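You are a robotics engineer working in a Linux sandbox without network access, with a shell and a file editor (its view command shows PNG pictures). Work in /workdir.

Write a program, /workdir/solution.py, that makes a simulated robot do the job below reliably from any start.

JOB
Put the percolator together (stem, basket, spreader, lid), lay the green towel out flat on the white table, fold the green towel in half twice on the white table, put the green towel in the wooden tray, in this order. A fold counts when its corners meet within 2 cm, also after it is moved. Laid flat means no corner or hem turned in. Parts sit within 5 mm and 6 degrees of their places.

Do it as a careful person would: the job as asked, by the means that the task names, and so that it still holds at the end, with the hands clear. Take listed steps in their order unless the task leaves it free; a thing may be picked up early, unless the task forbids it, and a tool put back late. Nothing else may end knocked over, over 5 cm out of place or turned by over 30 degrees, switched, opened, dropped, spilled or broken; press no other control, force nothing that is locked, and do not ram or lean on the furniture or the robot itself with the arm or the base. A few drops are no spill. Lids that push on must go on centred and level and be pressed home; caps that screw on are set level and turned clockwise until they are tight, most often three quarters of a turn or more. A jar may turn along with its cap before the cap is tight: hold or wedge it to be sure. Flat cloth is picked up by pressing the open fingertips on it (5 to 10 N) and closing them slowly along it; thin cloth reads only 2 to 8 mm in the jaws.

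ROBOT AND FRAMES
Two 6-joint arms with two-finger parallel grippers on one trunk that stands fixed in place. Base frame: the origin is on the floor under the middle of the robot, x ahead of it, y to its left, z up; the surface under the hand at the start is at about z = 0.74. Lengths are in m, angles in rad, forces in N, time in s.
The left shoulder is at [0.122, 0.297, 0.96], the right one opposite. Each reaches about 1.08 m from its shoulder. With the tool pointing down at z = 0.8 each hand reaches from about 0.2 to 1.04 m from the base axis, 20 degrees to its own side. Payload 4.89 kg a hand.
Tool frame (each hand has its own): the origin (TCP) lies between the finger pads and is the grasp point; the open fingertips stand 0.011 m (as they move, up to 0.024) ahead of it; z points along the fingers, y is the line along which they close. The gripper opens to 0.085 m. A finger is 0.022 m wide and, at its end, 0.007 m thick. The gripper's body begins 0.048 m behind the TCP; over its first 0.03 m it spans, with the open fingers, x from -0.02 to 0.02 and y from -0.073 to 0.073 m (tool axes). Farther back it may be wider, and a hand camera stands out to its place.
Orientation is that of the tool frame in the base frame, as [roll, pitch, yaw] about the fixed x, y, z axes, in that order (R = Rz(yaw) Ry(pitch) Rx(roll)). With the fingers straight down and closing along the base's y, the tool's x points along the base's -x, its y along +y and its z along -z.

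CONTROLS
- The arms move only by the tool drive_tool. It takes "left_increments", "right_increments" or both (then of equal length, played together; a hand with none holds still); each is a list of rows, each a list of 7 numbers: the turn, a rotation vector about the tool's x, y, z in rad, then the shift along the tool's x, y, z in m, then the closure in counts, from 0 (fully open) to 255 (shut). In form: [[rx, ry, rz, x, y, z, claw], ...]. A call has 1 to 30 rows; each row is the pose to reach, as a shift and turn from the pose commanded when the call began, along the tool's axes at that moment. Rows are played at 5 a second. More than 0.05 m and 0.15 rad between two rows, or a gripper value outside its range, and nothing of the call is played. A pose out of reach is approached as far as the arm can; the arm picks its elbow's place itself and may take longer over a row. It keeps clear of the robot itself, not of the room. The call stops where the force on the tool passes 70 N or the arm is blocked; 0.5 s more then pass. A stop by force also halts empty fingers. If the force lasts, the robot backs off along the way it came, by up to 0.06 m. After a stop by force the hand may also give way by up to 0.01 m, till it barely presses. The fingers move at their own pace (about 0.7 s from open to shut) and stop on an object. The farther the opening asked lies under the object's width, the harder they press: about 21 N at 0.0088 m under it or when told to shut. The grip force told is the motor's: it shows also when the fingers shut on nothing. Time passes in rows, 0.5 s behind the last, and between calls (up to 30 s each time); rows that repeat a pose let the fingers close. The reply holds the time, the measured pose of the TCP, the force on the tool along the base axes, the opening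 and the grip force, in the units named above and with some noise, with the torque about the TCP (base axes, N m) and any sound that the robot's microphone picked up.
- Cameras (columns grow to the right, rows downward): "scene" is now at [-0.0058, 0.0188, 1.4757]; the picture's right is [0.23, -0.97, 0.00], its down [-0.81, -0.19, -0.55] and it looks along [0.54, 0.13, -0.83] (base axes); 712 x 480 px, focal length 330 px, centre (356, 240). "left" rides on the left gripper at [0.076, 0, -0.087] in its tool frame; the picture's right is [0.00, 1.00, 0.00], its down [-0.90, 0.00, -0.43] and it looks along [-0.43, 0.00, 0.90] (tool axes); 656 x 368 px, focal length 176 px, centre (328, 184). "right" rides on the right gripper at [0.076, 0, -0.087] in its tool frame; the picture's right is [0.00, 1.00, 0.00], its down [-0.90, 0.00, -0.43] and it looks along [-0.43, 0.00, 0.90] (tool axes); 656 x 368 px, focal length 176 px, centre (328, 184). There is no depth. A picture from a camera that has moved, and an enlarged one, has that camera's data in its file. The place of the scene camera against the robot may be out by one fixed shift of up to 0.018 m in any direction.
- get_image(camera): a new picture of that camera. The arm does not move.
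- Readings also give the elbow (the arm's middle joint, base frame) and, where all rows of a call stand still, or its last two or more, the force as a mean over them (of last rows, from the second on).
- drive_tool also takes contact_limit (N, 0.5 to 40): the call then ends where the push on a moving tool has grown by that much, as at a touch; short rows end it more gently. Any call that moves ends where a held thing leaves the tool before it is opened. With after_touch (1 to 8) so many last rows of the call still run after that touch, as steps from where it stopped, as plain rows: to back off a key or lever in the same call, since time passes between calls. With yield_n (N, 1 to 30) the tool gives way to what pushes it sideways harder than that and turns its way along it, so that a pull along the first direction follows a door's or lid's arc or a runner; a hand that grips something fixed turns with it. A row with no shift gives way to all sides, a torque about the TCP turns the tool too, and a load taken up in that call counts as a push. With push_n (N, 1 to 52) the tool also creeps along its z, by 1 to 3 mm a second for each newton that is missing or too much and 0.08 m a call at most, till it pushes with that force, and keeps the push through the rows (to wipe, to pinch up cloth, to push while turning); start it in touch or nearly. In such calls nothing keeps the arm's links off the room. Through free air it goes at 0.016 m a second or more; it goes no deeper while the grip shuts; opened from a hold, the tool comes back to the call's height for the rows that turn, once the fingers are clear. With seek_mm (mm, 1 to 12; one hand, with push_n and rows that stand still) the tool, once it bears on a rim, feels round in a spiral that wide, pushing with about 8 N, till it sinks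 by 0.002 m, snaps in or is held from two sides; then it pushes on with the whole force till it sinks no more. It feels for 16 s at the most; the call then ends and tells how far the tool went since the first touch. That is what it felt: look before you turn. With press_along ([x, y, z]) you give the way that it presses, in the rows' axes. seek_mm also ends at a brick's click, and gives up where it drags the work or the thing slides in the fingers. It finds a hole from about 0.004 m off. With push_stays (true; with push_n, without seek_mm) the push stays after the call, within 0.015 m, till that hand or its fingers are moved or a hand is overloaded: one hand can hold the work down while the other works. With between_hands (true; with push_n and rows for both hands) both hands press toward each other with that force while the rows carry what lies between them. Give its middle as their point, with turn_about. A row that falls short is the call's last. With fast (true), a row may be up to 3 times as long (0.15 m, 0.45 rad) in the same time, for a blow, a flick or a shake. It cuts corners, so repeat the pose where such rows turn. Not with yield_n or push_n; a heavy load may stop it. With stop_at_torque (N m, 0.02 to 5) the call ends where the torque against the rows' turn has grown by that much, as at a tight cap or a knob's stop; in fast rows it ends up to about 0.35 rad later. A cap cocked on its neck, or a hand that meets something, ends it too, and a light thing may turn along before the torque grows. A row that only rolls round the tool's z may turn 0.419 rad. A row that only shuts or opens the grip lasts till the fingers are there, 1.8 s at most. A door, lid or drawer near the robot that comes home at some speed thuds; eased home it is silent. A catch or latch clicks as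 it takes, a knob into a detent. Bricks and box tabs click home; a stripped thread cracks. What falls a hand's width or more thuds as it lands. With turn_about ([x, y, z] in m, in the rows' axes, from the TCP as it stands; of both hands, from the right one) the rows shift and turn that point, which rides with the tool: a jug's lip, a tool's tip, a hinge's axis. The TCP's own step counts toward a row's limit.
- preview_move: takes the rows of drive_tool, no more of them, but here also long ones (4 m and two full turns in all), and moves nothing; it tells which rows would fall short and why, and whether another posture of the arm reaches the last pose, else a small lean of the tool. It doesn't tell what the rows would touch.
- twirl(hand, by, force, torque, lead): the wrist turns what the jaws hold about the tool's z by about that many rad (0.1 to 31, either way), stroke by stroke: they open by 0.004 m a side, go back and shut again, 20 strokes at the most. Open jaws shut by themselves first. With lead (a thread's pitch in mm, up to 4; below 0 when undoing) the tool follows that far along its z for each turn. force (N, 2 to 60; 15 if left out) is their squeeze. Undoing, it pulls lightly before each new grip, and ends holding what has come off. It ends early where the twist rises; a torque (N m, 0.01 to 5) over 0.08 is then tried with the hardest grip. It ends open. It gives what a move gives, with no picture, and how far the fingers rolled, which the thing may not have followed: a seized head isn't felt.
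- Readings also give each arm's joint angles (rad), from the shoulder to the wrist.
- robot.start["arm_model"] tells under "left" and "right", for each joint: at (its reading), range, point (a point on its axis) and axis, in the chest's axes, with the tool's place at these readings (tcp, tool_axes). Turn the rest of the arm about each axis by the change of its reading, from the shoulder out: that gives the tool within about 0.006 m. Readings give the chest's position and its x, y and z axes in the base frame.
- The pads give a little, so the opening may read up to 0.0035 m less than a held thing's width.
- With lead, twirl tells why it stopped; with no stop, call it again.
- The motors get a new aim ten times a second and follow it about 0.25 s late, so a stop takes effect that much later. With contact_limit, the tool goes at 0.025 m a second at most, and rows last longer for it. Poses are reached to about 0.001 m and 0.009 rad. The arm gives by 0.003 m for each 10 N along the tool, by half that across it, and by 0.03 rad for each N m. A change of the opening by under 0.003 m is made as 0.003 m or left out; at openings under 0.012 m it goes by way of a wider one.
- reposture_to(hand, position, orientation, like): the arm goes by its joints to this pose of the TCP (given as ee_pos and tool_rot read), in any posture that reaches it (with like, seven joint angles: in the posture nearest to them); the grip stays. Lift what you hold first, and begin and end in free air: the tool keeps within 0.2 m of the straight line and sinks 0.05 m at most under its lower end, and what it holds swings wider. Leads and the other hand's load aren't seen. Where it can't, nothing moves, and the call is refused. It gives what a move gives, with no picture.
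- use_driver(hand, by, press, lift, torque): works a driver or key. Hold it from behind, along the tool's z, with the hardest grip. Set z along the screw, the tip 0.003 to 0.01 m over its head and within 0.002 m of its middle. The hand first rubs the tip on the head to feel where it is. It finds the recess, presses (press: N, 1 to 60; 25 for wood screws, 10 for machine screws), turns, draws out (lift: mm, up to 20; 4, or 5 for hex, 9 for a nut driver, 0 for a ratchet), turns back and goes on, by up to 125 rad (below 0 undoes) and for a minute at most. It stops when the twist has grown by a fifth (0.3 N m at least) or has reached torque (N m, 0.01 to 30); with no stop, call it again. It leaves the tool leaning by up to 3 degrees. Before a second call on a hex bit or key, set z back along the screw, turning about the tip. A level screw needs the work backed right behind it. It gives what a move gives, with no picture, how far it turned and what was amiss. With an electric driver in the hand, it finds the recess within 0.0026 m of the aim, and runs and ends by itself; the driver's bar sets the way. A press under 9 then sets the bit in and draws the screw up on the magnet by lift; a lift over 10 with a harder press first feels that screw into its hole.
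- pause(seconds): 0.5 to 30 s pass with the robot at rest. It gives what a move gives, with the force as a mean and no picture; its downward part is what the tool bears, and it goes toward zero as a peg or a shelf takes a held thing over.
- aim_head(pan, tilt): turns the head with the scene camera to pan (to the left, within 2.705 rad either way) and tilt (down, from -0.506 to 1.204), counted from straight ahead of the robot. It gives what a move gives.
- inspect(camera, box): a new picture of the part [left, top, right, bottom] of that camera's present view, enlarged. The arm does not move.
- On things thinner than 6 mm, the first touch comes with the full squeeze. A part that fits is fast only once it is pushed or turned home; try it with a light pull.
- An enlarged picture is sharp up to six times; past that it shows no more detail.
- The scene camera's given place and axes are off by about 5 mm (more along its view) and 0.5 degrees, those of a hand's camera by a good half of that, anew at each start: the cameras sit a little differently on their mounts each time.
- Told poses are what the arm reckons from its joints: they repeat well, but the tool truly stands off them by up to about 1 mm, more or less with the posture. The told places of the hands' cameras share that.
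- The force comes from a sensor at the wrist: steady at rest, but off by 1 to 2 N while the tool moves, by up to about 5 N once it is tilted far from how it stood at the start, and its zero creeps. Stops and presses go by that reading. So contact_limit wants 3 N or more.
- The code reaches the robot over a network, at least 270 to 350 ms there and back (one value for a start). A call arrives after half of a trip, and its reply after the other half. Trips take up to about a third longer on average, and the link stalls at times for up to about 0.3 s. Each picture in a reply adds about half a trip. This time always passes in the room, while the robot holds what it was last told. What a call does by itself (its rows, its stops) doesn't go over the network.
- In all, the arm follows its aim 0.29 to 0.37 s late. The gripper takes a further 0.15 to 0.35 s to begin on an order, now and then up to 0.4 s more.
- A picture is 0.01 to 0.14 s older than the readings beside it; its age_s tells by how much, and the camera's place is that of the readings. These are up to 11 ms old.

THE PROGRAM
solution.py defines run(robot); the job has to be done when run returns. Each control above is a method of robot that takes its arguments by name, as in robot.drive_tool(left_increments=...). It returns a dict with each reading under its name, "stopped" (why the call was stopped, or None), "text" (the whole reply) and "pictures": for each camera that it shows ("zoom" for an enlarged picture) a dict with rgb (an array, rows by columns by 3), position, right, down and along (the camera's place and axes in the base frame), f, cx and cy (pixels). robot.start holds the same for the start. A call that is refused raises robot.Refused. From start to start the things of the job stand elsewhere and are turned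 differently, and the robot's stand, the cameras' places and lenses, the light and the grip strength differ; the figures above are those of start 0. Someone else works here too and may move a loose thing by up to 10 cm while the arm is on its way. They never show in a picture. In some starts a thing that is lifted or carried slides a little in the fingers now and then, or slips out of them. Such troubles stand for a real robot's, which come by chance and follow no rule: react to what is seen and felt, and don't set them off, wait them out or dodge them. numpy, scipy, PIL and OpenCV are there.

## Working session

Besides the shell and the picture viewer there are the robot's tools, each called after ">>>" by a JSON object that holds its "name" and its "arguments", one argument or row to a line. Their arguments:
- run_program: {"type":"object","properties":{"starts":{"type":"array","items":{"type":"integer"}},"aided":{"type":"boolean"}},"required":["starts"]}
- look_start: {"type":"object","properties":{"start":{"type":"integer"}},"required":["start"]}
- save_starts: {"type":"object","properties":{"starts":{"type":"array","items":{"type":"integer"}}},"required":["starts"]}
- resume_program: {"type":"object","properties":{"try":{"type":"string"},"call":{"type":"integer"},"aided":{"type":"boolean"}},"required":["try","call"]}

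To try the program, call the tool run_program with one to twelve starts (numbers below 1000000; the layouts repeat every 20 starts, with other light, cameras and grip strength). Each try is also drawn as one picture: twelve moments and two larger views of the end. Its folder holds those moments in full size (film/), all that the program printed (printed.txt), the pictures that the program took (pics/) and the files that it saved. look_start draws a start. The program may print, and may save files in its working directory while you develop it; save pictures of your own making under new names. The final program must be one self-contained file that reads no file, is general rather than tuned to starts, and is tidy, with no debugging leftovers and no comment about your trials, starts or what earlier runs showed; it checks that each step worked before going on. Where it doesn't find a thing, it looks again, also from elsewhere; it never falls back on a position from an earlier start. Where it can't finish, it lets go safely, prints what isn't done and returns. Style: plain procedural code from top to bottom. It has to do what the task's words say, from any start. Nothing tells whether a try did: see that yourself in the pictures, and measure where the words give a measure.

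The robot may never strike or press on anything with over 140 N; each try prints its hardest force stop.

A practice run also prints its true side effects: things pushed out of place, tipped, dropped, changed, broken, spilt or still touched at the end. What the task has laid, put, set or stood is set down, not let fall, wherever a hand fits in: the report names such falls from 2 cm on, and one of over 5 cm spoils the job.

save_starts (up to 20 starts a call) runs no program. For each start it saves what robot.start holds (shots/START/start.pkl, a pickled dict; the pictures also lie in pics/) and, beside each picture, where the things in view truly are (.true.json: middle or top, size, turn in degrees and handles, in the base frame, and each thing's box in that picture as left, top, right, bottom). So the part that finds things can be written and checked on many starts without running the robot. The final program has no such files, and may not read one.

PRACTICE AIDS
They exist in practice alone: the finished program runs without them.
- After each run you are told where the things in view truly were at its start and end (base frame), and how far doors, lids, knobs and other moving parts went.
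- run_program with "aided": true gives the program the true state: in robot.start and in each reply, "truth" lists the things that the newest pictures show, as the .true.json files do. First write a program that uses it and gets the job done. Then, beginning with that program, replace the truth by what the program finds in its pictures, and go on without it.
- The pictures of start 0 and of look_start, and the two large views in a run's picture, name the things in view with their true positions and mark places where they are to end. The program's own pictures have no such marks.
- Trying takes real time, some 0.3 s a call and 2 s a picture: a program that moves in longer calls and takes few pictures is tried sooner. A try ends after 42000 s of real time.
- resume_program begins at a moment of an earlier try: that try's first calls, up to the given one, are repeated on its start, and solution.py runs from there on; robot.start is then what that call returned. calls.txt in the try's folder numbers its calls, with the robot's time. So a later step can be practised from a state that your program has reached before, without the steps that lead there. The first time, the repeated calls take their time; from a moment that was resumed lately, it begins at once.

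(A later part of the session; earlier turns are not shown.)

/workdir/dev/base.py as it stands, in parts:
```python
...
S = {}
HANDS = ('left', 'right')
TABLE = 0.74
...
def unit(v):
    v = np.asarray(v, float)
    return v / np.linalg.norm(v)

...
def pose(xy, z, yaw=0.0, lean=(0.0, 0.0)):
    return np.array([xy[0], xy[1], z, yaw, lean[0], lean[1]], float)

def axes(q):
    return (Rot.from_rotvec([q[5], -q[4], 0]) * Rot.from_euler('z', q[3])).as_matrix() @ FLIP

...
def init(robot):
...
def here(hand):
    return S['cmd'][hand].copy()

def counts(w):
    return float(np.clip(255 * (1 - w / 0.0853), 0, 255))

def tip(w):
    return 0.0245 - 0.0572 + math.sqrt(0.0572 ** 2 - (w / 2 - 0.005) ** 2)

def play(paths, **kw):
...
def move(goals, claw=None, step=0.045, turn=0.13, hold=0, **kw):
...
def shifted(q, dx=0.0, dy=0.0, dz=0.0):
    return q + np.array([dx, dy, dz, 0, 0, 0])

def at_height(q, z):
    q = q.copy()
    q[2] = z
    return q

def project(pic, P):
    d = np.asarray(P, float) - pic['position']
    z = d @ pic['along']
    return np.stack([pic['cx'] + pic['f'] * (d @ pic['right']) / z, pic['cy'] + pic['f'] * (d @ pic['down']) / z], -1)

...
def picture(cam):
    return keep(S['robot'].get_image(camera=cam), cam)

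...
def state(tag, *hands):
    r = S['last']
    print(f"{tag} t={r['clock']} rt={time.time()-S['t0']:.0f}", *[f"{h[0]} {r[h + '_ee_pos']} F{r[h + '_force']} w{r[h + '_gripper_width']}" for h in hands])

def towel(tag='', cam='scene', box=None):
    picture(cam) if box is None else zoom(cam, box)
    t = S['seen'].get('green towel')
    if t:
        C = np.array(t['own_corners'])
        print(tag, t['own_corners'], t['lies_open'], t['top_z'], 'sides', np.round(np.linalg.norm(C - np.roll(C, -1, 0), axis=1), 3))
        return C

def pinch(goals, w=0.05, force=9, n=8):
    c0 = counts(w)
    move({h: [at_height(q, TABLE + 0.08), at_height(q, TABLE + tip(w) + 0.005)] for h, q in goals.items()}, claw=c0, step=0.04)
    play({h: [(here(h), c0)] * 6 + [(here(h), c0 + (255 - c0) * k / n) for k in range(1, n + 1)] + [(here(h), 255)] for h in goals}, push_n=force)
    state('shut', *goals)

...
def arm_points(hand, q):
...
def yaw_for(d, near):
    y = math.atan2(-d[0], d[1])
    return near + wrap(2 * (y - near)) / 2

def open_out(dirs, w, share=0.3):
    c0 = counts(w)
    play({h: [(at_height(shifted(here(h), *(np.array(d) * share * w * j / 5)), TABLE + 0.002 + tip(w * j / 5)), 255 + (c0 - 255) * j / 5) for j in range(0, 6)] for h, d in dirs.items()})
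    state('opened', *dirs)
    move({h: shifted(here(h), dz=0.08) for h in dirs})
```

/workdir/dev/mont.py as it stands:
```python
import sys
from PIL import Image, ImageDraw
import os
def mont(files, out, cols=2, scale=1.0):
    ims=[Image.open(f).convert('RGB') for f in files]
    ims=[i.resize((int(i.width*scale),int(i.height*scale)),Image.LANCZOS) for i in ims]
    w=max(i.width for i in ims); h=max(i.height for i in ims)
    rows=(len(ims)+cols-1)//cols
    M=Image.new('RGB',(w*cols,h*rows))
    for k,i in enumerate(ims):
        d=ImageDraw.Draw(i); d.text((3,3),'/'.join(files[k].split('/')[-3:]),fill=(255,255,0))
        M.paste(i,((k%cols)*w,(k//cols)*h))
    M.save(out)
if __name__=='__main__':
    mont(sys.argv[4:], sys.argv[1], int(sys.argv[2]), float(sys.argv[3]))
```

View /workdir/tmp/a.png

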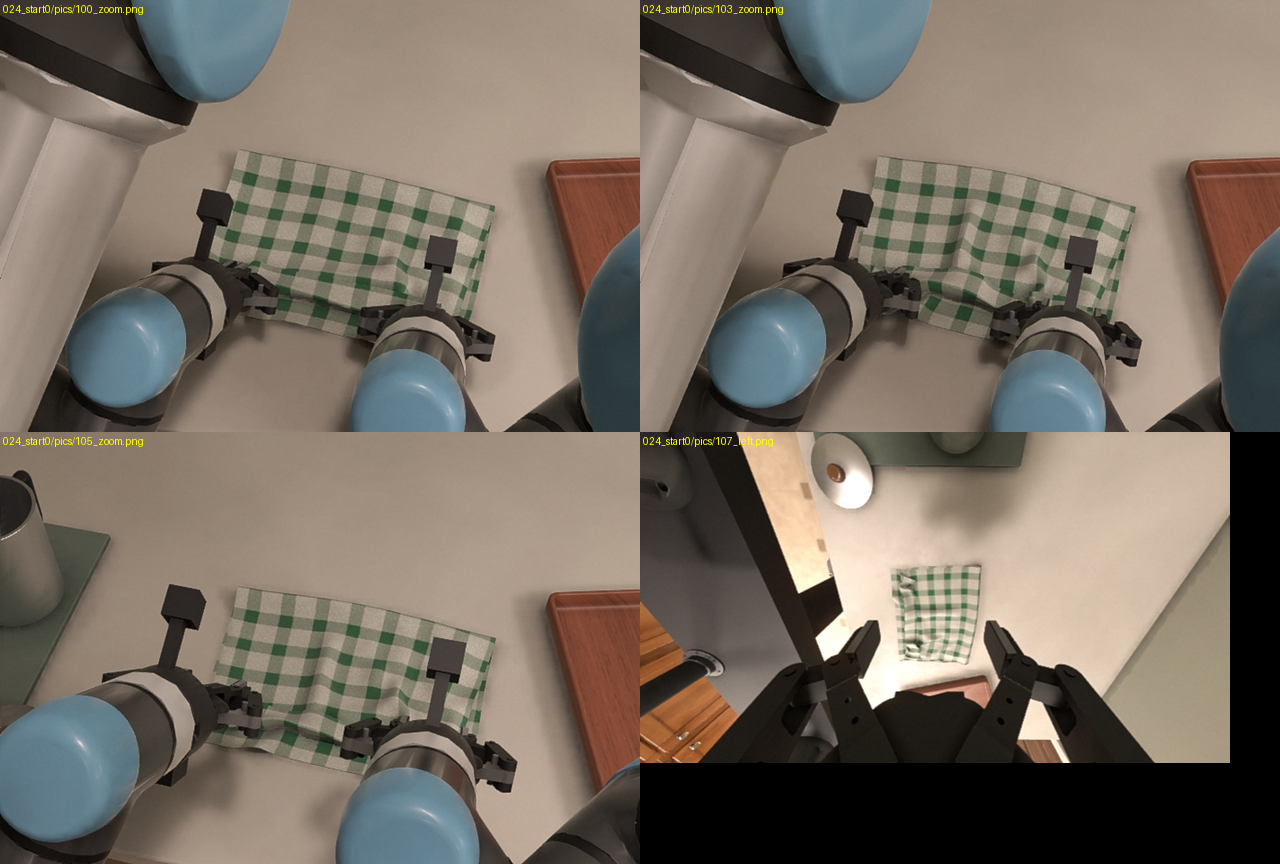

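```bash
cd /workdir && cat >> dev/base.py <<'EOF'

def skeleton(hand, q):
    side = 1 if hand == 'left' else -1
    base, end, bend, wrist, az = arm_points(hand, q)
    R, n = axes(q), np.array([-math.sin(az), math.cos(az), 0])
    inner, d = -side * n, end - base
    far = np.linalg.norm(d)
    a = (far ** 2 + 0.425 ** 2 - 0.392 ** 2) / (2 * far)
    up = np.cross(d / far, n)
    elbow = base + a * d / far + math.sqrt(max(0.425 ** 2 - a * a, 0)) * up * np.sign(up[2])
    p, z = q[:3], R[:, 2]
    return [(base + 0.138 * inner, elbow + 0.138 * inner, 0.062), (elbow + 0.138 * inner, elbow, 0.062), (elbow, end, 0.045), (end - 0.02 * inner, bend, 0.045), (bend, wrist, 0.045),
            (wrist - 0.02 * z, p - 0.09 * z, 0.045), (p - 0.06 * z - 0.045 * R[:, 1], p - 0.06 * z + 0.045 * R[:, 1], 0.028), (p - 0.04 * z, p + 0.01 * z, 0.016), (p - 0.11 * z, p - 0.09 * z + 0.08 * R[:, 0], 0.02)]

def balls(hand, q):
    t = np.linspace(0, 1, 12)[:, None]
    parts = skeleton(hand, q)
    return np.concatenate([a + t * (b - a) for a, b, r in parts]), np.repeat([r for a, b, r in parts], len(t))

def clearance(ql, qr):
    (A, ra), (B, rb) = balls('left', ql), balls('right', qr)
    return (np.linalg.norm(A[:, None] - B[None], axis=2) - ra[:, None] - rb[None]).min()
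EOF
python3 - <<'EOF'
exec(open('/workdir/dev/base.py').read())
print(skeleton('left',pose((0.4157,0.4478),1.0389))[2][0], skeleton('right',pose((0.5589,0.0436),1.0539))[2][0])
for z in (0.95,0.9,0.85,0.82,0.8,0.766):
    print(z, clearance(pose((0.743,0.196),z,0),pose((0.326,0.214),z,0)))
print('side by side', clearance(pose((0.45,0.245),1.19,-0.8,(0,-0.15)),pose((0.45,0.075),1.19,0,(0,0.15))))
for y in (-0.05,0.1,0.2,0.3):
  for d in (0.2,0.3,0.4):
    print(y,d,'right far %.3f'%clearance(pose((0.55-d/2,y),0.766,0),pose((0.55+d/2,y),0.766,-0+3.0)), 'left far %.3f'%clearance(pose((0.55+d/2,y),0.766,-3.0),pose((0.55-d/2,y),0.766,0)))
EOF
```

```text
[-0.07741497  0.35176382  1.3563407 ] [ 0.21269737 -0.32601455  1.34532486]
0.95 0.0023823995673209197
0.9 0.014458544172854568
0.85 0.02654424125649922
0.82 0.03499970600340675
0.8 0.04016135991223245
0.766 0.05138832909952788
side by side 0.060998101255136175
-0.05 0.2 right far 0.023 left far 0.032
-0.05 0.3 right far 0.119 left far 0.126
-0.05 0.4 right far 0.112 left far 0.131
0.1 0.2 right far 0.036 left far 0.019
0.1 0.3 right far 0.129 left far 0.116
0.1 0.4 right far 0.138 left far 0.097
0.2 0.2 right far 0.045 left far 0.012
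0.2 0.3 right far 0.136 left far 0.112
0.2 0.4 right far 0.162 left far 0.068
0.3 0.2 right far 0.053 left far 0.010
0.3 0.3 right far 0.143 left far 0.093
0.3 0.4 right far 0.219 left far 0.046
```

```bash
cd /workdir && cat > dev/t9.py <<'EOF'
def lay(keys, **kw):
    return move({h: [k[h] for k in keys] for h in keys[0]}, **kw)

def run(robot):
    init(robot)
    C = towel('start', 'left')[:, :2]
    q = pose(C[1] + [0.014, 0.014], 0.85, 0.8)
    move({'right': q}, claw=counts(0.01))
    move({'right': at_height(q, TABLE + 0.024 + 0.001)}, step=0.03, hold=2)
    state('press', 'right')
    move({'right': q})
    C = towel('pressed', 'right')[:, :2]
    u, v = unit(C[3] - C[2]), unit(C[3] - C[0])
    mid = C[2] + 0.22 * u - 0.1425 * v
    y = yaw_for(v, 0)
    P = {'left': pose(mid - 0.16 * u, 0.86, y), 'right': pose(mid + 0.16 * u, 0.86, y + math.pi)}
    move({'left': at_height(here('left'), 0.9)})
    move({'left': pose((0.4, 0.3), 0.9, 0)})
    move({'right': P['right']})
    move({'left': P['left']})
    for h in HANDS:
        pinch({h: P[h]}, w=0.045, force=7)
        towel(h, h)
    P = {h: here(h) for h in HANDS}
    keys = [{h: at_height(shifted(P[h], *(v * d)), z) for h in HANDS} for d, z in [(0.0, 0.84), (0.08, 0.92)]]
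    lay(keys, step=0.025, hold=2)
    towel('hang', 'scene', [260, 130, 460, 300])
    keys = [{h: at_height(shifted(P[h], *(v * d)), z) for h in HANDS} for d, z in [(0.06, 0.89), (-0.02, 0.81), (-0.08, 0.78), (-0.11, 0.772)]]
    lay(keys, step=0.025, hold=1)
    towel('laid', 'scene', [260, 130, 460, 300])
    open_out({h: -v for h in HANDS}, 0.03)
    move({'left': pose((0.4, 0.35), 1.0, 0)})
    move({'right': pose((0.55, -0.05), 1.0, math.pi / 2)}, claw=0)
    towel('end', 'right')
    towel('end', 'scene', [260, 130, 460, 300])
    robot.pause(seconds=0.5)
EOF
cat dev/base.py dev/t9.py > solution.py
```

```text
(no output)
```

>>> {"name": "resume_program", "arguments": {
  "try": "runs/021_start0",
  "call": 57,
  "aided": true
}}

```text
start 0: the program ran to its end; ended at 225 s after 26 calls; force stops 0; side effects: none; picture: runs/025_start0/film.png
truly, at the start (base frame, m): pump stem middle [0.611, 0.65, 0.811], turned 152.0 degrees; coffee basket middle [0.445, 0.648, 0.769], turned 88.0 degrees; spreader disc middle [0.333, 0.6, 0.757], turned -102.0 degrees; percolator lid middle [0.339, 0.403, 0.765], turned -118.0 degrees; green towel middle [0.541, 0.255, 0.757], its own corners [[0.518, 0.381, 0.741], [0.453, 0.284, 0.741], [0.621, 0.194, 0.741], [0.587, 0.373, 0.741]], 31% lying open; white table top [0.675, 0.145, 0.74], turned -90.0 degrees; linen tray top [0.554, -0.25, 0.745], turned -73.0 degrees; percolator pot middle [0.546, 0.485, 0.814], turned -90.0 degrees; draining board middle [0.475, 0.545, 0.744], turned -90.0 degrees; wooden tray middle [0.554, -0.25, 0.754], turned -73.0 degrees
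truly, at the end (base frame, m): pump stem middle [0.611, 0.65, 0.811], turned 152.0 degrees; coffee basket middle [0.445, 0.648, 0.769], turned 88.0 degrees; spreader disc middle [0.333, 0.6, 0.757], turned -102.0 degrees; percolator lid middle [0.339, 0.403, 0.765], turned -118.0 degrees; green towel middle [0.533, 0.047, 0.743], its own corners [[0.765, 0.1, 0.741], [0.31, 0.112, 0.75], [0.314, 0.129, 0.747], [0.755, 0.102, 0.742]], 50% lying open; white table top [0.675, 0.145, 0.74], turned -90.0 degrees; linen tray top [0.554, -0.25, 0.745], turned -73.0 degrees; percolator pot middle [0.546, 0.485, 0.814], turned -90.0 degrees; wooden tray middle [0.554, -0.25, 0.754], turned -73.0 degrees; draining board middle [0.475, 0.545, 0.744], turned -90.0 degrees
start [[0.751, -0.057, 0.747], [0.315, -0.036, 0.773], [0.314, 0.247, 0.741], [0.754, 0.227, 0.741]] 0.97 0.773 sides [0.437 0.285 0.44  0.284]
press t=169.8 rt=6 r [0.3298, -0.0221, 0.7658] F[-0.3, -0.9, 3.6] w0.0097
pressed [[0.751, -0.057, 0.747], [0.305, -0.044, 0.745], [0.314, 0.247, 0.741], [0.754, 0.227, 0.741]] 0.98 0.751 sides [0.446 0.291 0.44  0.284]
shut t=196.1 rt=57 l [0.3741, 0.1012, 0.7653] F[-0.6, 0.4, 7.7] w0.0024
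left [[0.749, -0.058, 0.747], [0.302, -0.024, 0.745], [0.311, 0.232, 0.741], [0.75, 0.228, 0.741]] 0.92 0.761 sides [0.448 0.256 0.439 0.286]
shut t=204.3 rt=96 r [0.6928, 0.0883, 0.7653] F[-0.9, -0.5, 6.3] w0.002
right [[0.752, -0.04, 0.747], [0.303, -0.024, 0.745], [0.311, 0.233, 0.741], [0.752, 0.209, 0.741]] 0.88 0.761 sides [0.449 0.257 0.442 0.249]
hang [[0.747, 0.136, 0.762], [0.317, 0.167, 0.761], [0.311, 0.194, 0.758], [0.747, 0.178, 0.763]] 0.1 0.908 sides [0.431 0.028 0.436 0.042]
laid [[0.764, 0.1, 0.741], [0.31, 0.112, 0.75], [0.314, 0.129, 0.747], [0.755, 0.102, 0.742]] 0.49 0.763 sides [0.454 0.018 0.442 0.009]
opened t=214.6 rt=151 l [0.3734, -0.0183, 0.7662] F[0.2, 0.3, 0.2] w0.0295 r [0.693, -0.0308, 0.767] F[-0.2, 0.2, 0.6] w0.0304
end [[0.765, 0.1, 0.741], [0.31, 0.112, 0.75], [0.314, 0.129, 0.747], [0.755, 0.102, 0.742]] 0.5 0.754 sides [0.455 0.018 0.442 0.01 ]
end [[0.765, 0.1, 0.741], [0.31, 0.112, 0.75], [0.314, 0.129, 0.747], [0.755, 0.102, 0.742]] 0.5 0.754 sides [0.455 0.018 0.442 0.01 ]
```

```bash
cd /workdir && python3 dev/mont.py tmp/a.png 2 0.9 $(ls runs/025_start0/pics/*.png | tail -6); cat runs/025_start0/calls.txt | tail -27
```

```text
57 164.5 s drive_tool
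58 164.8 s get_image
59 167.8 s drive_tool
60 169.8 s drive_tool
61 171.2 s drive_tool
62 171.5 s get_image
63 173.6 s drive_tool
64 177.2 s drive_tool
65 181.8 s drive_tool
66 183.9 s drive_tool
67 185.5 s drive_tool
68 196.1 s drive_tool
69 196.4 s get_image
70 198.2 s drive_tool
71 204.3 s drive_tool
72 204.7 s get_image
73 207.8 s drive_tool
74 208.2 s inspect
75 212.0 s drive_tool
76 212.3 s inspect
77 214.6 s drive_tool
78 216.0 s drive_tool
79 218.9 s drive_tool
80 222.6 s drive_tool
81 222.8 s get_image
82 223.3 s inspect
83 224.8 s pause
```

View /workdir/tmp/a.png

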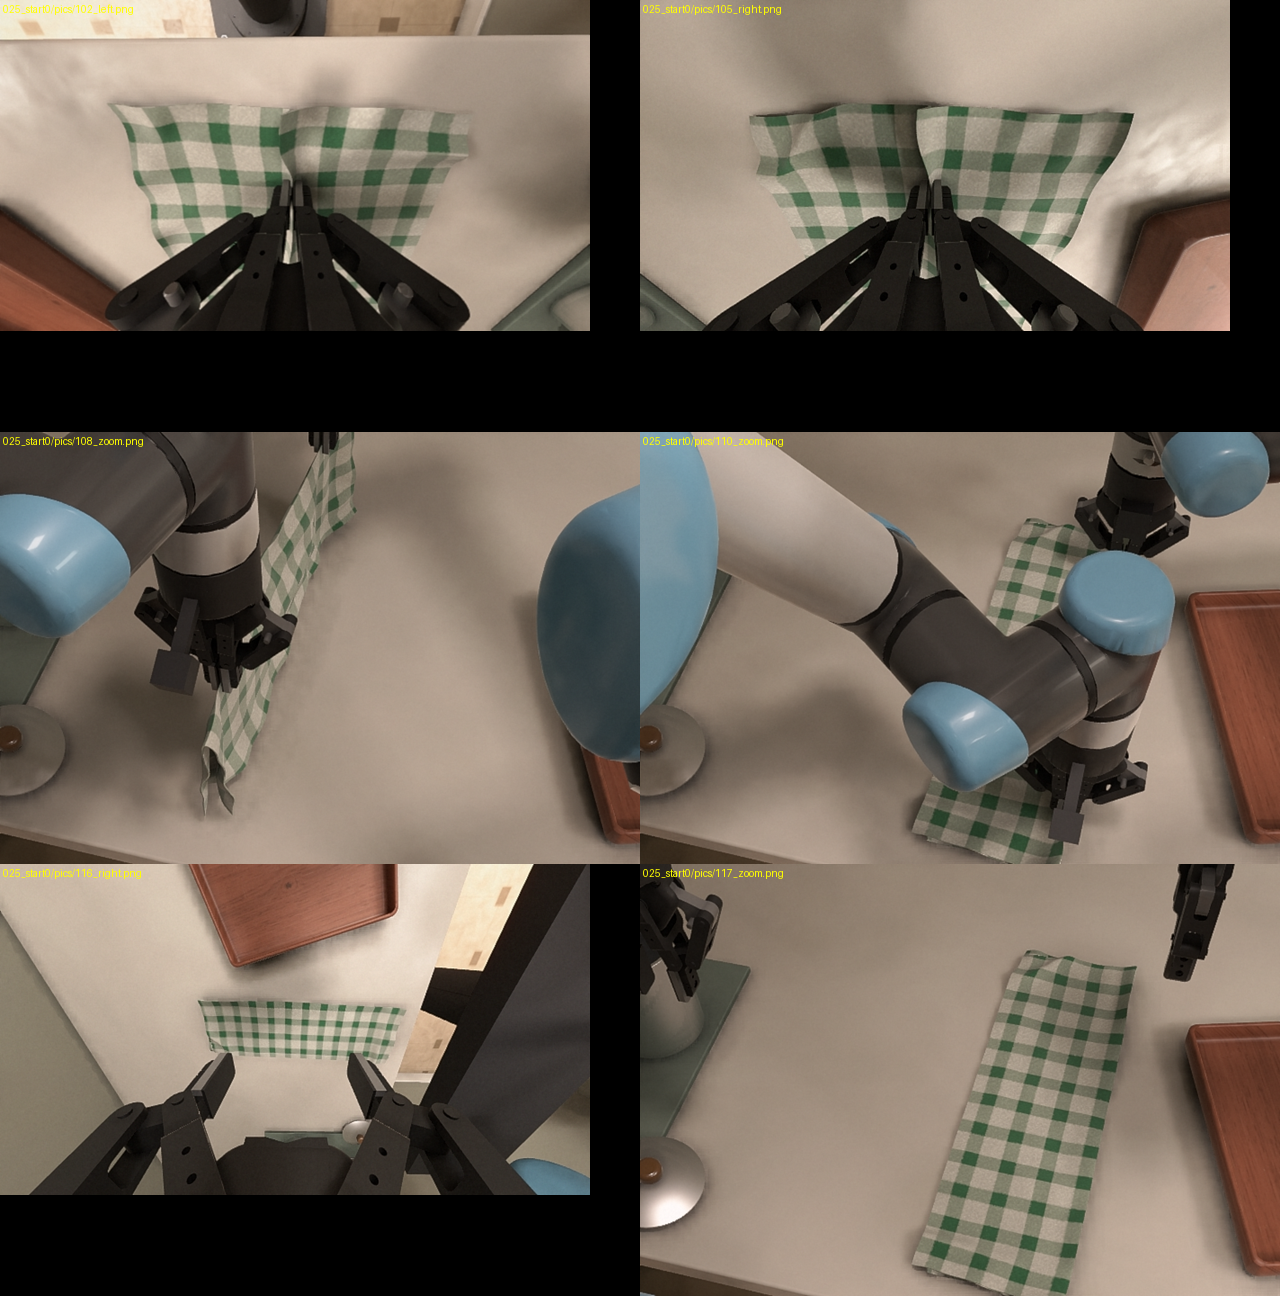

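```bash
cd /workdir && cat > dev/t10.py <<'EOF'
def lay(keys, **kw):
    return move({h: [k[h] for k in keys] for h in keys[0]}, **kw)
def gaps(C):
    print('   gaps', np.round([np.linalg.norm(C[i] - C[j]) for i, j in [(0, 1), (0, 2), (0, 3), (1, 2), (1, 3), (2, 3)]], 3))

def run(robot):
    init(robot)
    C = towel('start', 'right')[:, :2]
    u = unit(C[3] + C[0] - C[2] - C[1])
    v = np.array([-u[1], u[0]])
    mid = C.mean(0) - 0.07 * v
    h = 'right'
    y = yaw_for(u, math.pi / 2)
    move({h: pose(mid, 0.86, y)})
    pinch({h: pose(mid, 0.86, y)}, w=0.055, force=9)
    towel(h, h)
    P = here(h)
    move({h: [at_height(shifted(P, *(u * d)), z) for d, z in [(0.0, 0.88), (0.1, 1.0)]]}, step=0.03, hold=3)
    state('hang', h)
    gaps(towel('hang', 'scene', [260, 110, 460, 280]))
    move({h: [at_height(shifted(P, *(u * d)), z) for d, z in [(0.09, 0.965), (-0.04, 0.82), (-0.10, 0.785), (-0.13, 0.775)]]}, step=0.025, hold=1)
    gaps(towel('laid', 'scene', [260, 130, 460, 300]))
    open_out({h: -u}, 0.035)
    move({'right': pose((0.5, -0.02), 0.92, math.pi / 2)}, claw=0)
    gaps(towel('end', 'right'))
    towel('end', 'scene', [260, 130, 460, 300])
    robot.pause(seconds=0.5)
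EOF
cat dev/base.py dev/t10.py > solution.py
```

```text
(no output)
```

>>> {"name": "resume_program", "arguments": {
  "try": "runs/025_start0",
  "call": 83,
  "aided": true
}}

```text
start 0: the program ran to its end; ended at 255 s after 15 calls; force stops 0; side effects: none; picture: runs/026_start0/film.png
truly, at the start (base frame, m): pump stem middle [0.611, 0.65, 0.811], turned 152.0 degrees; coffee basket middle [0.445, 0.648, 0.769], turned 88.0 degrees; spreader disc middle [0.333, 0.6, 0.757], turned -102.0 degrees; percolator lid middle [0.339, 0.403, 0.765], turned -118.0 degrees; green towel middle [0.541, 0.255, 0.757], its own corners [[0.518, 0.381, 0.741], [0.453, 0.284, 0.741], [0.621, 0.194, 0.741], [0.587, 0.373, 0.741]], 31% lying open; white table top [0.675, 0.145, 0.74], turned -90.0 degrees; linen tray top [0.554, -0.25, 0.745], turned -73.0 degrees; percolator pot middle [0.546, 0.485, 0.814], turned -90.0 degrees; draining board middle [0.475, 0.545, 0.744], turned -90.0 degrees; wooden tray middle [0.554, -0.25, 0.754], turned -73.0 degrees
truly, at the end (base frame, m): pump stem middle [0.611, 0.65, 0.811], turned 152.0 degrees; coffee basket middle [0.445, 0.648, 0.769], turned 88.0 degrees; spreader disc middle [0.333, 0.6, 0.757], turned -102.0 degrees; percolator lid middle [0.339, 0.403, 0.765], turned -118.0 degrees; green towel middle [0.512, 0.03, 0.752], its own corners [[0.657, 0.013, 0.741], [0.561, 0.047, 0.741], [0.581, 0.107, 0.741], [0.615, 0.102, 0.741]], 27% lying open; white table top [0.675, 0.145, 0.74], turned -90.0 degrees; linen tray top [0.554, -0.25, 0.745], turned -73.0 degrees; percolator pot middle [0.546, 0.485, 0.814], turned -90.0 degrees; wooden tray middle [0.554, -0.25, 0.754], turned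 -73.0 degrees; draining board middle [0.475, 0.545, 0.744], turned -90.0 degrees
start [[0.765, 0.1, 0.741], [0.31, 0.112, 0.75], [0.314, 0.129, 0.747], [0.755, 0.102, 0.742]] 0.5 0.754 sides [0.455 0.018 0.442 0.01 ]
shut t=237.9 rt=36 r [0.5343, 0.0418, 0.766] F[0.1, -0.7, 9.1] w0.0064
right [[0.748, 0.098, 0.741], [0.329, 0.116, 0.741], [0.332, 0.125, 0.741], [0.738, 0.101, 0.742]] 0.45 0.783 sides [0.419 0.009 0.407 0.01 ]
hang t=242.0 rt=53 r [0.6333, 0.0363, 0.9965] F[-0.6, -0.4, 0.0] w0.002
hang [[0.703, 0.037, 0.741], [0.581, 0.042, 0.741], [0.621, 0.099, 0.759], [0.665, 0.079, 0.763]] 0.11 0.988 sides [0.122 0.072 0.048 0.061]
   gaps [0.122 0.104 0.061 0.072 0.094 0.048]
laid [[0.657, 0.015, 0.741], [0.562, 0.047, 0.741], [0.581, 0.107, 0.741], [0.614, 0.102, 0.748]] 0.26 0.789 sides [0.1   0.063 0.034 0.097]
   gaps [0.1   0.119 0.097 0.063 0.076 0.034]
opened t=249.7 rt=86 r [0.393, 0.0489, 0.7656] F[-0.1, -0.2, 0.9] w0.0351
end [[0.657, 0.013, 0.741], [0.561, 0.047, 0.741], [0.581, 0.107, 0.741], [0.615, 0.102, 0.741]] 0.27 0.79 sides [0.102 0.063 0.034 0.098]
   gaps [0.102 0.121 0.098 0.063 0.077 0.034]
end [[0.657, 0.013, 0.741], [0.561, 0.047, 0.741], [0.581, 0.107, 0.741], [0.615, 0.102, 0.741]] 0.27 0.79 sides [0.102 0.063 0.034 0.098]
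```

```bash
cd /workdir && python3 dev/mont.py tmp/a.png 2 0.9 $(ls runs/026_start0/pics/*.png | tail -5 | head -4)
```

```text
(no output)
```

View /workdir/tmp/a.png

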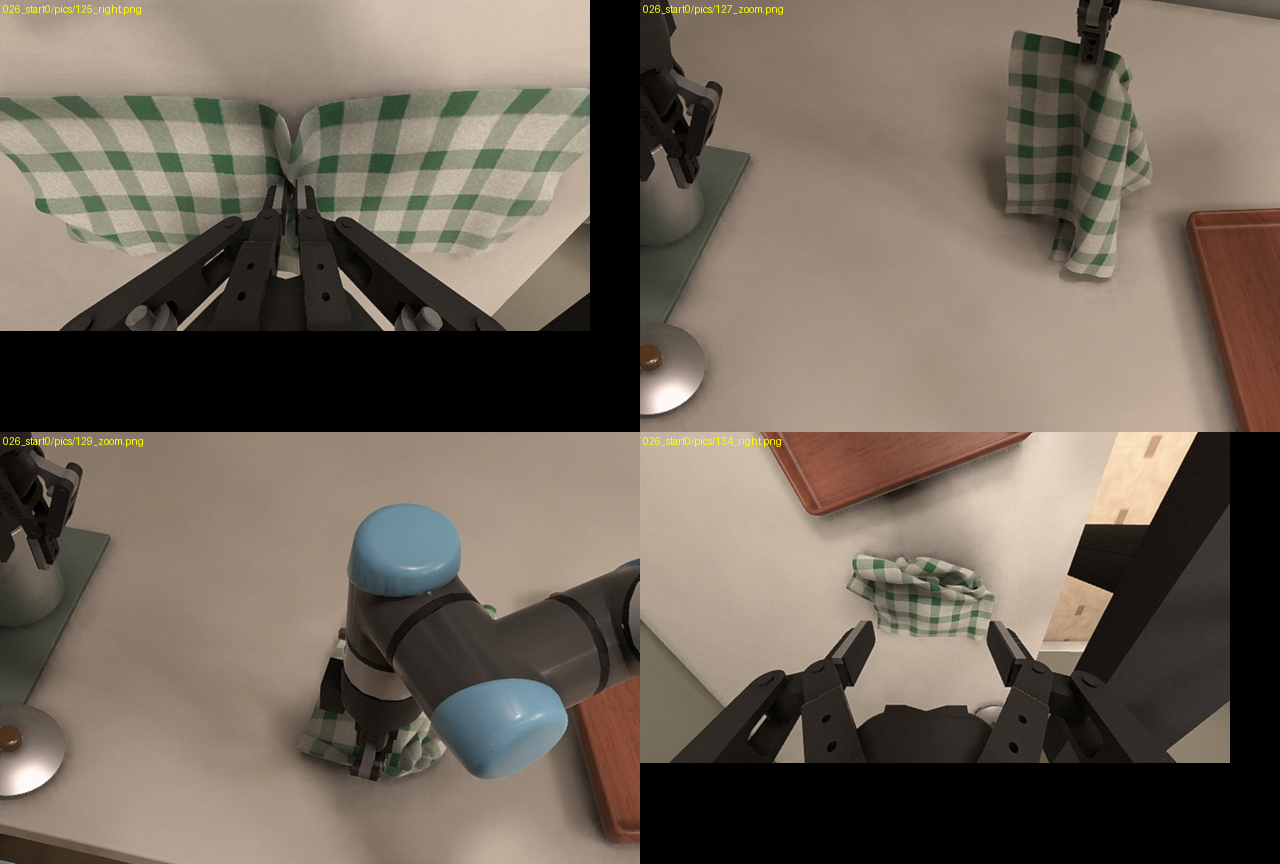

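```bash
cd /workdir && python3 - <<'EOF'
s=open('dev/t10.py').read()
s=s.replace("w=0.055, force=9)","w=0.08, force=9, n=12)")
s=s.replace("    move({h: [at_height(shifted(P, *(u * d)), z) for d, z in [(0.0, 0.88), (0.1, 1.0)]]}, step=0.03, hold=3)\n","""    move({h: P}, hold=3)
    state('held', h)
    for dz in (0.004, 0.012, 0.03):
        move({h: shifted(P, dz=dz)}, step=0.01, hold=1)
        state('up', h)
    towel(h, h)
    if S['last'][h + '_gripper_width'] < 0.003: return
    move({h: [at_height(shifted(P, *(u * d)), z) for d, z in [(0.0, 0.88), (0.1, 1.0)]]}, step=0.03, hold=3)
""")
open('dev/t10.py','w').write(s)
EOF
cat dev/base.py dev/t10.py > solution.py
```

```text
(no output)
```

>>> {"name": "resume_program", "arguments": {
  "try": "runs/025_start0",
  "call": 83,
  "aided": true
}}

```text
start 0: the program ran to its end; ended at 266 s after 20 calls; force stops 0; side effects: none; picture: runs/027_start0/film.png
truly, at the start (base frame, m): pump stem middle [0.611, 0.65, 0.811], turned 152.0 degrees; coffee basket middle [0.445, 0.648, 0.769], turned 88.0 degrees; spreader disc middle [0.333, 0.6, 0.757], turned -102.0 degrees; percolator lid middle [0.339, 0.403, 0.765], turned -118.0 degrees; green towel middle [0.541, 0.255, 0.757], its own corners [[0.518, 0.381, 0.741], [0.453, 0.284, 0.741], [0.621, 0.194, 0.741], [0.587, 0.373, 0.741]], 31% lying open; white table top [0.675, 0.145, 0.74], turned -90.0 degrees; linen tray top [0.554, -0.25, 0.745], turned -73.0 degrees; percolator pot middle [0.546, 0.485, 0.814], turned -90.0 degrees; draining board middle [0.475, 0.545, 0.744], turned -90.0 degrees; wooden tray middle [0.554, -0.25, 0.754], turned -73.0 degrees
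truly, at the end (base frame, m): pump stem middle [0.611, 0.65, 0.811], turned 152.0 degrees; coffee basket middle [0.445, 0.648, 0.769], turned 88.0 degrees; spreader disc middle [0.333, 0.6, 0.757], turned -102.0 degrees; percolator lid middle [0.339, 0.403, 0.765], turned -118.0 degrees; green towel middle [0.496, 0.043, 0.746], its own corners [[0.643, 0.059, 0.741], [0.609, 0.085, 0.741], [0.59, 0.111, 0.741], [0.604, 0.112, 0.741]], 28% lying open; white table top [0.675, 0.145, 0.74], turned -90.0 degrees; linen tray top [0.554, -0.25, 0.745], turned -73.0 degrees; percolator pot middle [0.546, 0.485, 0.814], turned -90.0 degrees; wooden tray middle [0.554, -0.25, 0.754], turned -73.0 degrees; draining board middle [0.475, 0.545, 0.744], turned -90.0 degrees
start [[0.765, 0.1, 0.741], [0.31, 0.112, 0.75], [0.314, 0.129, 0.747], [0.755, 0.102, 0.742]] 0.5 0.754 sides [0.455 0.018 0.442 0.01 ]
shut t=240.8 rt=63 r [0.5332, 0.0417, 0.7659] F[0.0, 1.4, 9.5] w0.0084
right [[0.735, 0.1, 0.741], [0.341, 0.106, 0.751], [0.345, 0.123, 0.749], [0.725, 0.102, 0.742]] 0.42 0.78 sides [0.394 0.018 0.381 0.01 ]
held t=243.2 rt=75 r [0.5332, 0.0417, 0.7659] F[0.2, 1.4, 9.4] w0.0084
up t=244.7 rt=83 r [0.5328, 0.0408, 0.7667] F[0.1, 0.3, 1.2] w0.0084
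up t=246.5 rt=91 r [0.5333, 0.0422, 0.7776] F[-0.2, -0.2, 0.1] w0.0084
up t=248.0 rt=97 r [0.5331, 0.0419, 0.7961] F[-0.3, -0.2, 0.2] w0.0084
right [[0.732, 0.1, 0.741], [0.345, 0.105, 0.751], [0.349, 0.122, 0.748], [0.722, 0.103, 0.742]] 0.41 0.802 sides [0.387 0.018 0.374 0.01 ]
hang t=251.9 rt=115 r [0.6338, 0.0372, 1.0002] F[-0.4, -0.1, 0.0] w0.0084
hang [[0.649, 0.057, 0.741], [0.637, 0.083, 0.773], [0.641, 0.099, 0.778], [0.666, 0.076, 0.782]] 0.07 1.0 sides [0.043 0.017 0.034 0.048]
   gaps [0.043 0.057 0.048 0.017 0.031 0.034]
laid [[0.639, 0.06, 0.741], [0.604, 0.085, 0.741], [0.585, 0.111, 0.741], [0.601, 0.113, 0.744]] 0.26 0.78 sides [0.043 0.032 0.016 0.065]
   gaps [0.043 0.074 0.065 0.032 0.028 0.016]
opened t=259.3 rt=150 r [0.3929, 0.0485, 0.7664] F[0.9, 0.0, 2.0] w0.0351
end [[0.643, 0.059, 0.741], [0.609, 0.085, 0.741], [0.59, 0.111, 0.741], [0.604, 0.112, 0.741]] 0.28 0.775 sides [0.043 0.032 0.014 0.066]
   gaps [0.043 0.074 0.066 0.032 0.027 0.014]
end [[0.643, 0.059, 0.741], [0.609, 0.085, 0.741], [0.59, 0.111, 0.741], [0.604, 0.112, 0.741]] 0.28 0.775 sides [0.043 0.032 0.014 0.066]
```

```bash
cd /workdir && python3 dev/mont.py tmp/a.png 2 0.9 $(ls runs/027_start0/pics/*.png | tail -6)
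```

```text
(no output)
```

View /workdir/tmp/a.png

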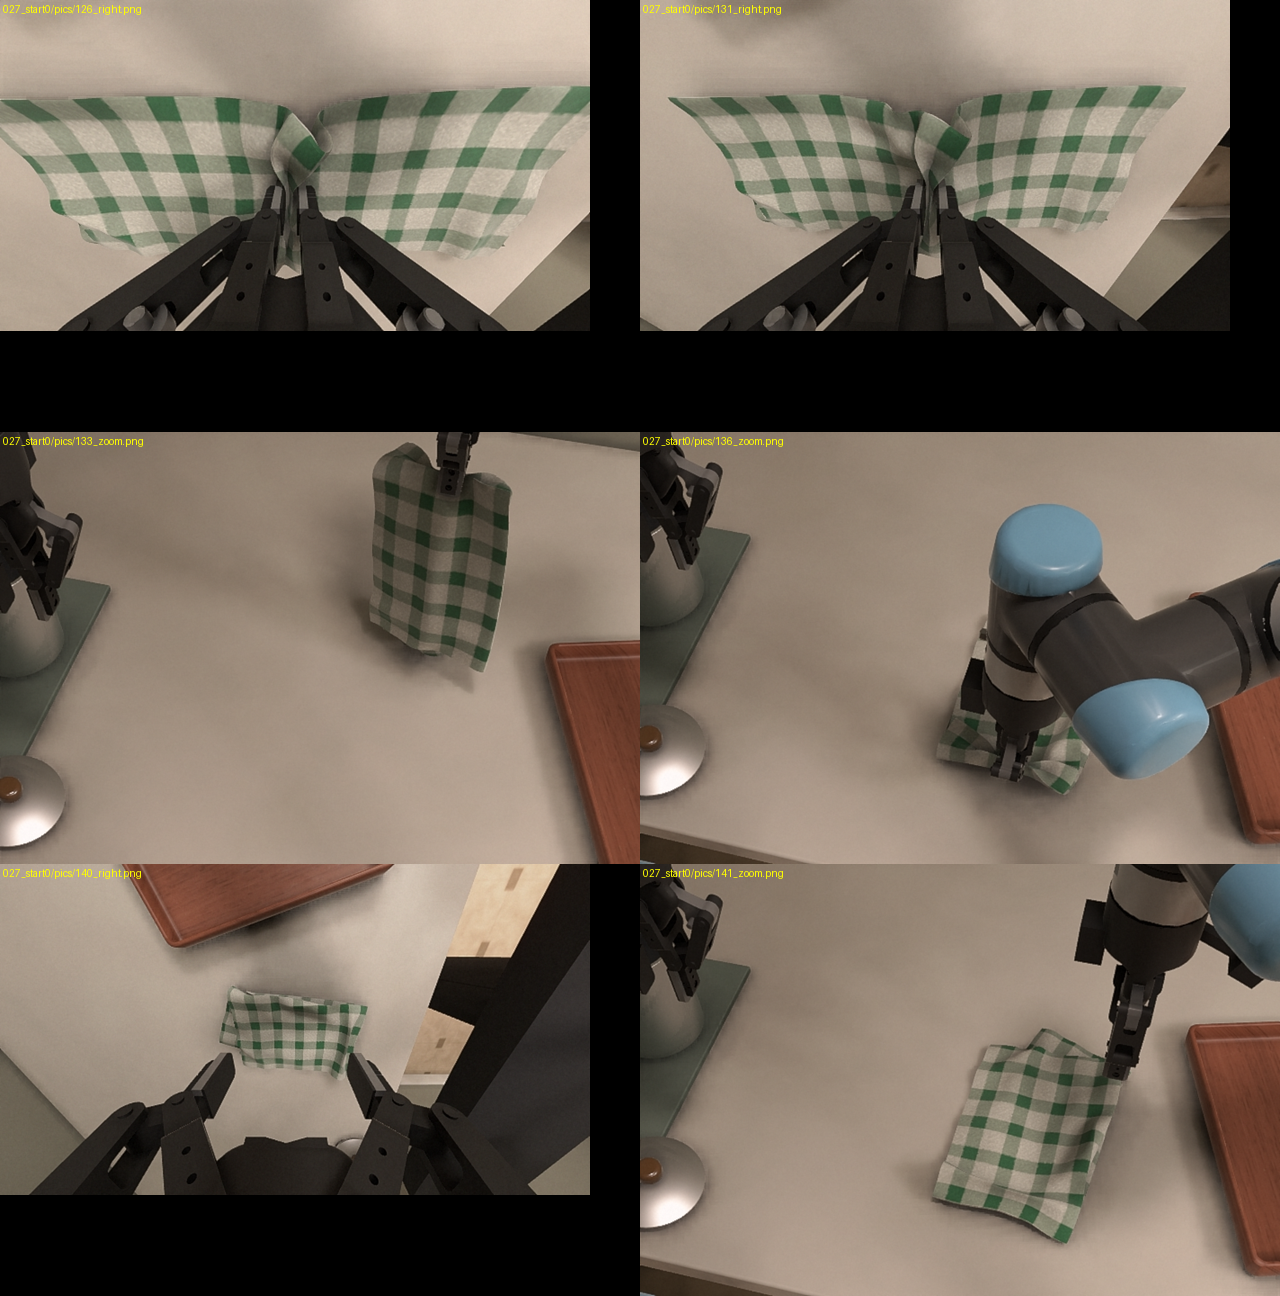

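```bash
cd /workdir && cat > dev/t11.py <<'EOF'
def gaps(C):
    print('   gaps', np.round([np.linalg.norm(C[i] - C[j]) for i, j in [(0, 1), (0, 2), (0, 3), (1, 2), (1, 3), (2, 3)]], 3))
def peek(cam, P, half=45):
    pic = picture(cam) if 'pk' not in S else S['pk']
    S['pk'] = pic
    u, v = project(pic, P)
    return towel('peek', cam, [u - half * 1.78, v - half, u + half * 1.78, v + half])

def run(robot):
    init(robot)
    C = towel('start', 'right')[:, :2]
    u = unit(C[3] + C[0] - C[2] - C[1])
    v = np.array([-u[1], u[0]])
    mid = C.mean(0) - 0.03 * v
    h = 'right'
    y = yaw_for(u, math.pi / 2)
    move({h: pose(mid, 0.86, y)})
    ql = pose(mid + [0, 0.13], 0.785, -math.pi / 2, (0, -0.55))
    print(clearance(ql, pose(mid, 0.77, y)))
    move({'left': [at_height(ql, 0.9), ql]}, claw=0)
    w = 0.07
    c0 = counts(w)
    move({h: pose(mid, TABLE + tip(w) + 0.008, y)}, claw=c0)
    cs = np.linspace(c0, 255, 13)
    for k in range(3):
        play({h: [(here(h), cs[4 * k])] * (6 if k == 0 else 1) + [(here(h), c) for c in cs[4 * k + 1:4 * k + 5]] + [(here(h), cs[4 * k + 4])]}, push_n=8)
        state('stage', h)
        peek('left', [*(mid + 0.03 * v), 0.76], 25)
    move({h: shifted(here(h), dz=0.04)}, step=0.01, hold=1)
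    state('up', h)
    peek('left', [*(mid + 0.03 * v), 0.775], 35)
    robot.pause(seconds=0.5)
EOF
cat dev/base.py dev/t11.py > solution.py
```

```text
(no output)
```

>>> {"name": "resume_program", "arguments": {
  "try": "runs/025_start0",
  "call": 83,
  "aided": true
}}

```text
start 0: the program ran to its end; ended at 250 s after 14 calls; force stops 0; side effects: green towel is still touched; picture: runs/028_start0/film.png
truly, at the start (base frame, m): pump stem middle [0.611, 0.65, 0.811], turned 152.0 degrees; coffee basket middle [0.445, 0.648, 0.769], turned 88.0 degrees; spreader disc middle [0.333, 0.6, 0.757], turned -102.0 degrees; percolator lid middle [0.339, 0.403, 0.765], turned -118.0 degrees; green towel middle [0.541, 0.255, 0.757], its own corners [[0.518, 0.381, 0.741], [0.453, 0.284, 0.741], [0.621, 0.194, 0.741], [0.587, 0.373, 0.741]], 31% lying open; white table top [0.675, 0.145, 0.74], turned -90.0 degrees; linen tray top [0.554, -0.25, 0.745], turned -73.0 degrees; percolator pot middle [0.546, 0.485, 0.814], turned -90.0 degrees; draining board middle [0.475, 0.545, 0.744], turned -90.0 degrees; wooden tray middle [0.554, -0.25, 0.754], turned -73.0 degrees
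truly, at the end (base frame, m): percolator lid middle [0.339, 0.403, 0.765], turned -118.0 degrees; green towel middle [0.534, 0.057, 0.753], its own corners [[0.725, 0.118, 0.741], [0.358, 0.128, 0.751], [0.363, 0.144, 0.747], [0.712, 0.121, 0.742]], 42% lying open; white table top [0.675, 0.145, 0.74], turned -90.0 degrees; linen tray top [0.554, -0.25, 0.745], turned -73.0 degrees; percolator pot middle [0.546, 0.485, 0.814], turned -90.0 degrees; wooden tray middle [0.554, -0.25, 0.754], turned -73.0 degrees; draining board middle [0.475, 0.545, 0.744], turned -90.0 degrees
start [[0.765, 0.1, 0.741], [0.31, 0.112, 0.75], [0.314, 0.129, 0.747], [0.755, 0.102, 0.742]] 0.5 0.754 sides [0.455 0.018 0.442 0.01 ]
0.0870502756540472
stage t=236.5 rt=16 r [0.5358, 0.082, 0.7634] F[-0.1, -0.9, 9.0] w0.0461
peek [[0.754, 0.106, 0.741], [0.324, 0.12, 0.75], [0.329, 0.136, 0.746], [0.743, 0.109, 0.742]] 0.48 0.759 sides [0.43  0.017 0.415 0.011]
stage t=240.7 rt=31 r [0.5348, 0.0817, 0.7657] F[-0.6, -0.8, 8.8] w0.0232
peek [[0.742, 0.11, 0.741], [0.337, 0.125, 0.75], [0.343, 0.141, 0.745], [0.732, 0.112, 0.742]] 0.46 0.775 sides [0.405 0.018 0.39  0.01 ]
stage t=245.8 rt=53 r [0.5351, 0.0814, 0.7659] F[-2.0, 0.7, 8.2] w0.0041
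peek [[0.734, 0.112, 0.741], [0.346, 0.127, 0.75], [0.351, 0.144, 0.747], [0.721, 0.115, 0.742]] 0.43 0.775 sides [0.388 0.018 0.371 0.013]
up t=248.2 rt=66 r [0.5351, 0.0811, 0.8025] F[-0.4, -0.1, 0.2] w0.0041
peek [[0.725, 0.118, 0.741], [0.358, 0.128, 0.751], [0.363, 0.144, 0.747], [0.712, 0.121, 0.742]] 0.42 0.812 sides [0.367 0.017 0.35  0.013]
```

```bash
cd /workdir && python3 dev/mont.py tmp/a.png 2 0.9 $(ls runs/028_start0/pics/*zoom.png | tail -4)
```

```text
(no output)
```

View /workdir/tmp/a.png

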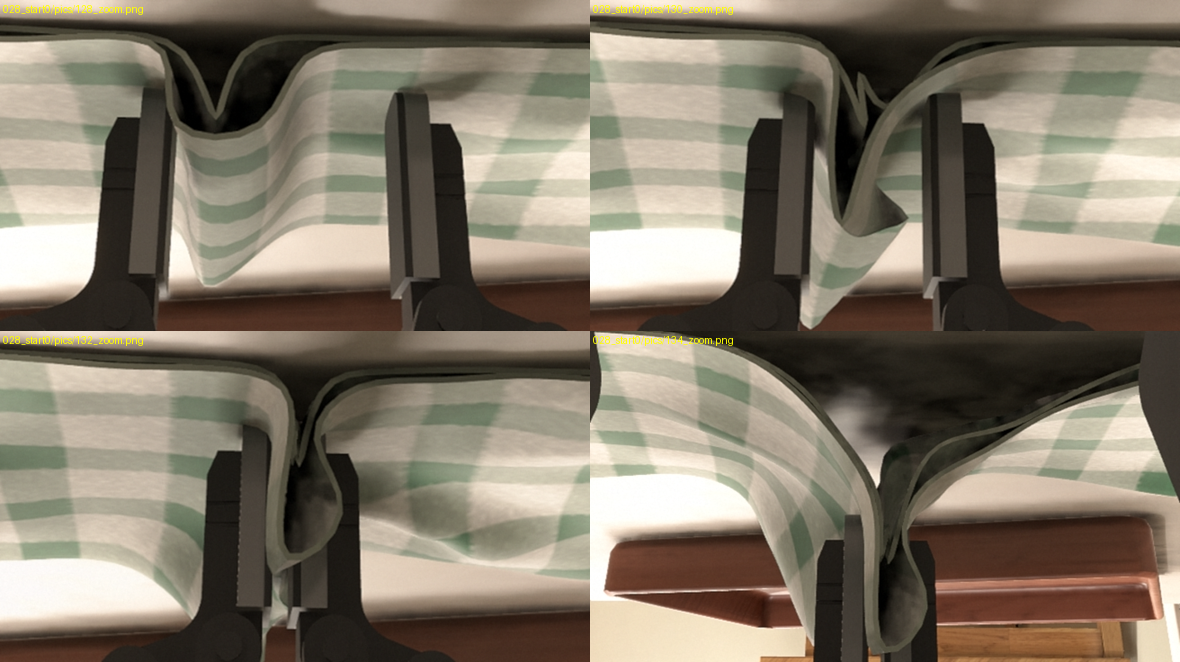

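```bash
cd /workdir && tail -2 runs/028_start0/calls.txt; cat > dev/t12.py <<'EOF'
def gaps(C):
    print('   gaps', np.round([np.linalg.norm(C[i] - C[j]) for i, j in [(0, 1), (0, 2), (0, 3), (1, 2), (1, 3), (2, 3)]], 3))

def run(robot):
    init(robot)
    h = 'right'
    u = unit([1, -0.045])
    P = here(h)
    move({'left': pose((0.5, 0.3), 0.86, -math.pi / 2, (0, -0.55))})
    move({h: [at_height(shifted(P, *(u * d)), z) for d, z in [(0.0, 0.88), (0.1, 1.0)]]}, step=0.03, hold=3)
    state('hang', h)
    gaps(towel('hang', 'scene', [260, 110, 460, 280]))
    towel('hang', 'left')
    move({h: [at_height(shifted(P, *(u * d)), z) for d, z in [(0.09, 0.965), (-0.04, 0.82), (-0.10, 0.785), (-0.13, 0.775)]]}, step=0.025, hold=1)
    gaps(towel('laid', 'left'))
    open_out({h: -u}, 0.035)
    move({'right': pose((0.5, -0.02), 0.92, math.pi / 2)}, claw=0)
    gaps(towel('end', 'right'))
    robot.pause(seconds=0.5)
EOF
cat dev/base.py dev/t12.py > solution.py
```

```text
96 248.5 s inspect
97 250.0 s pause
```

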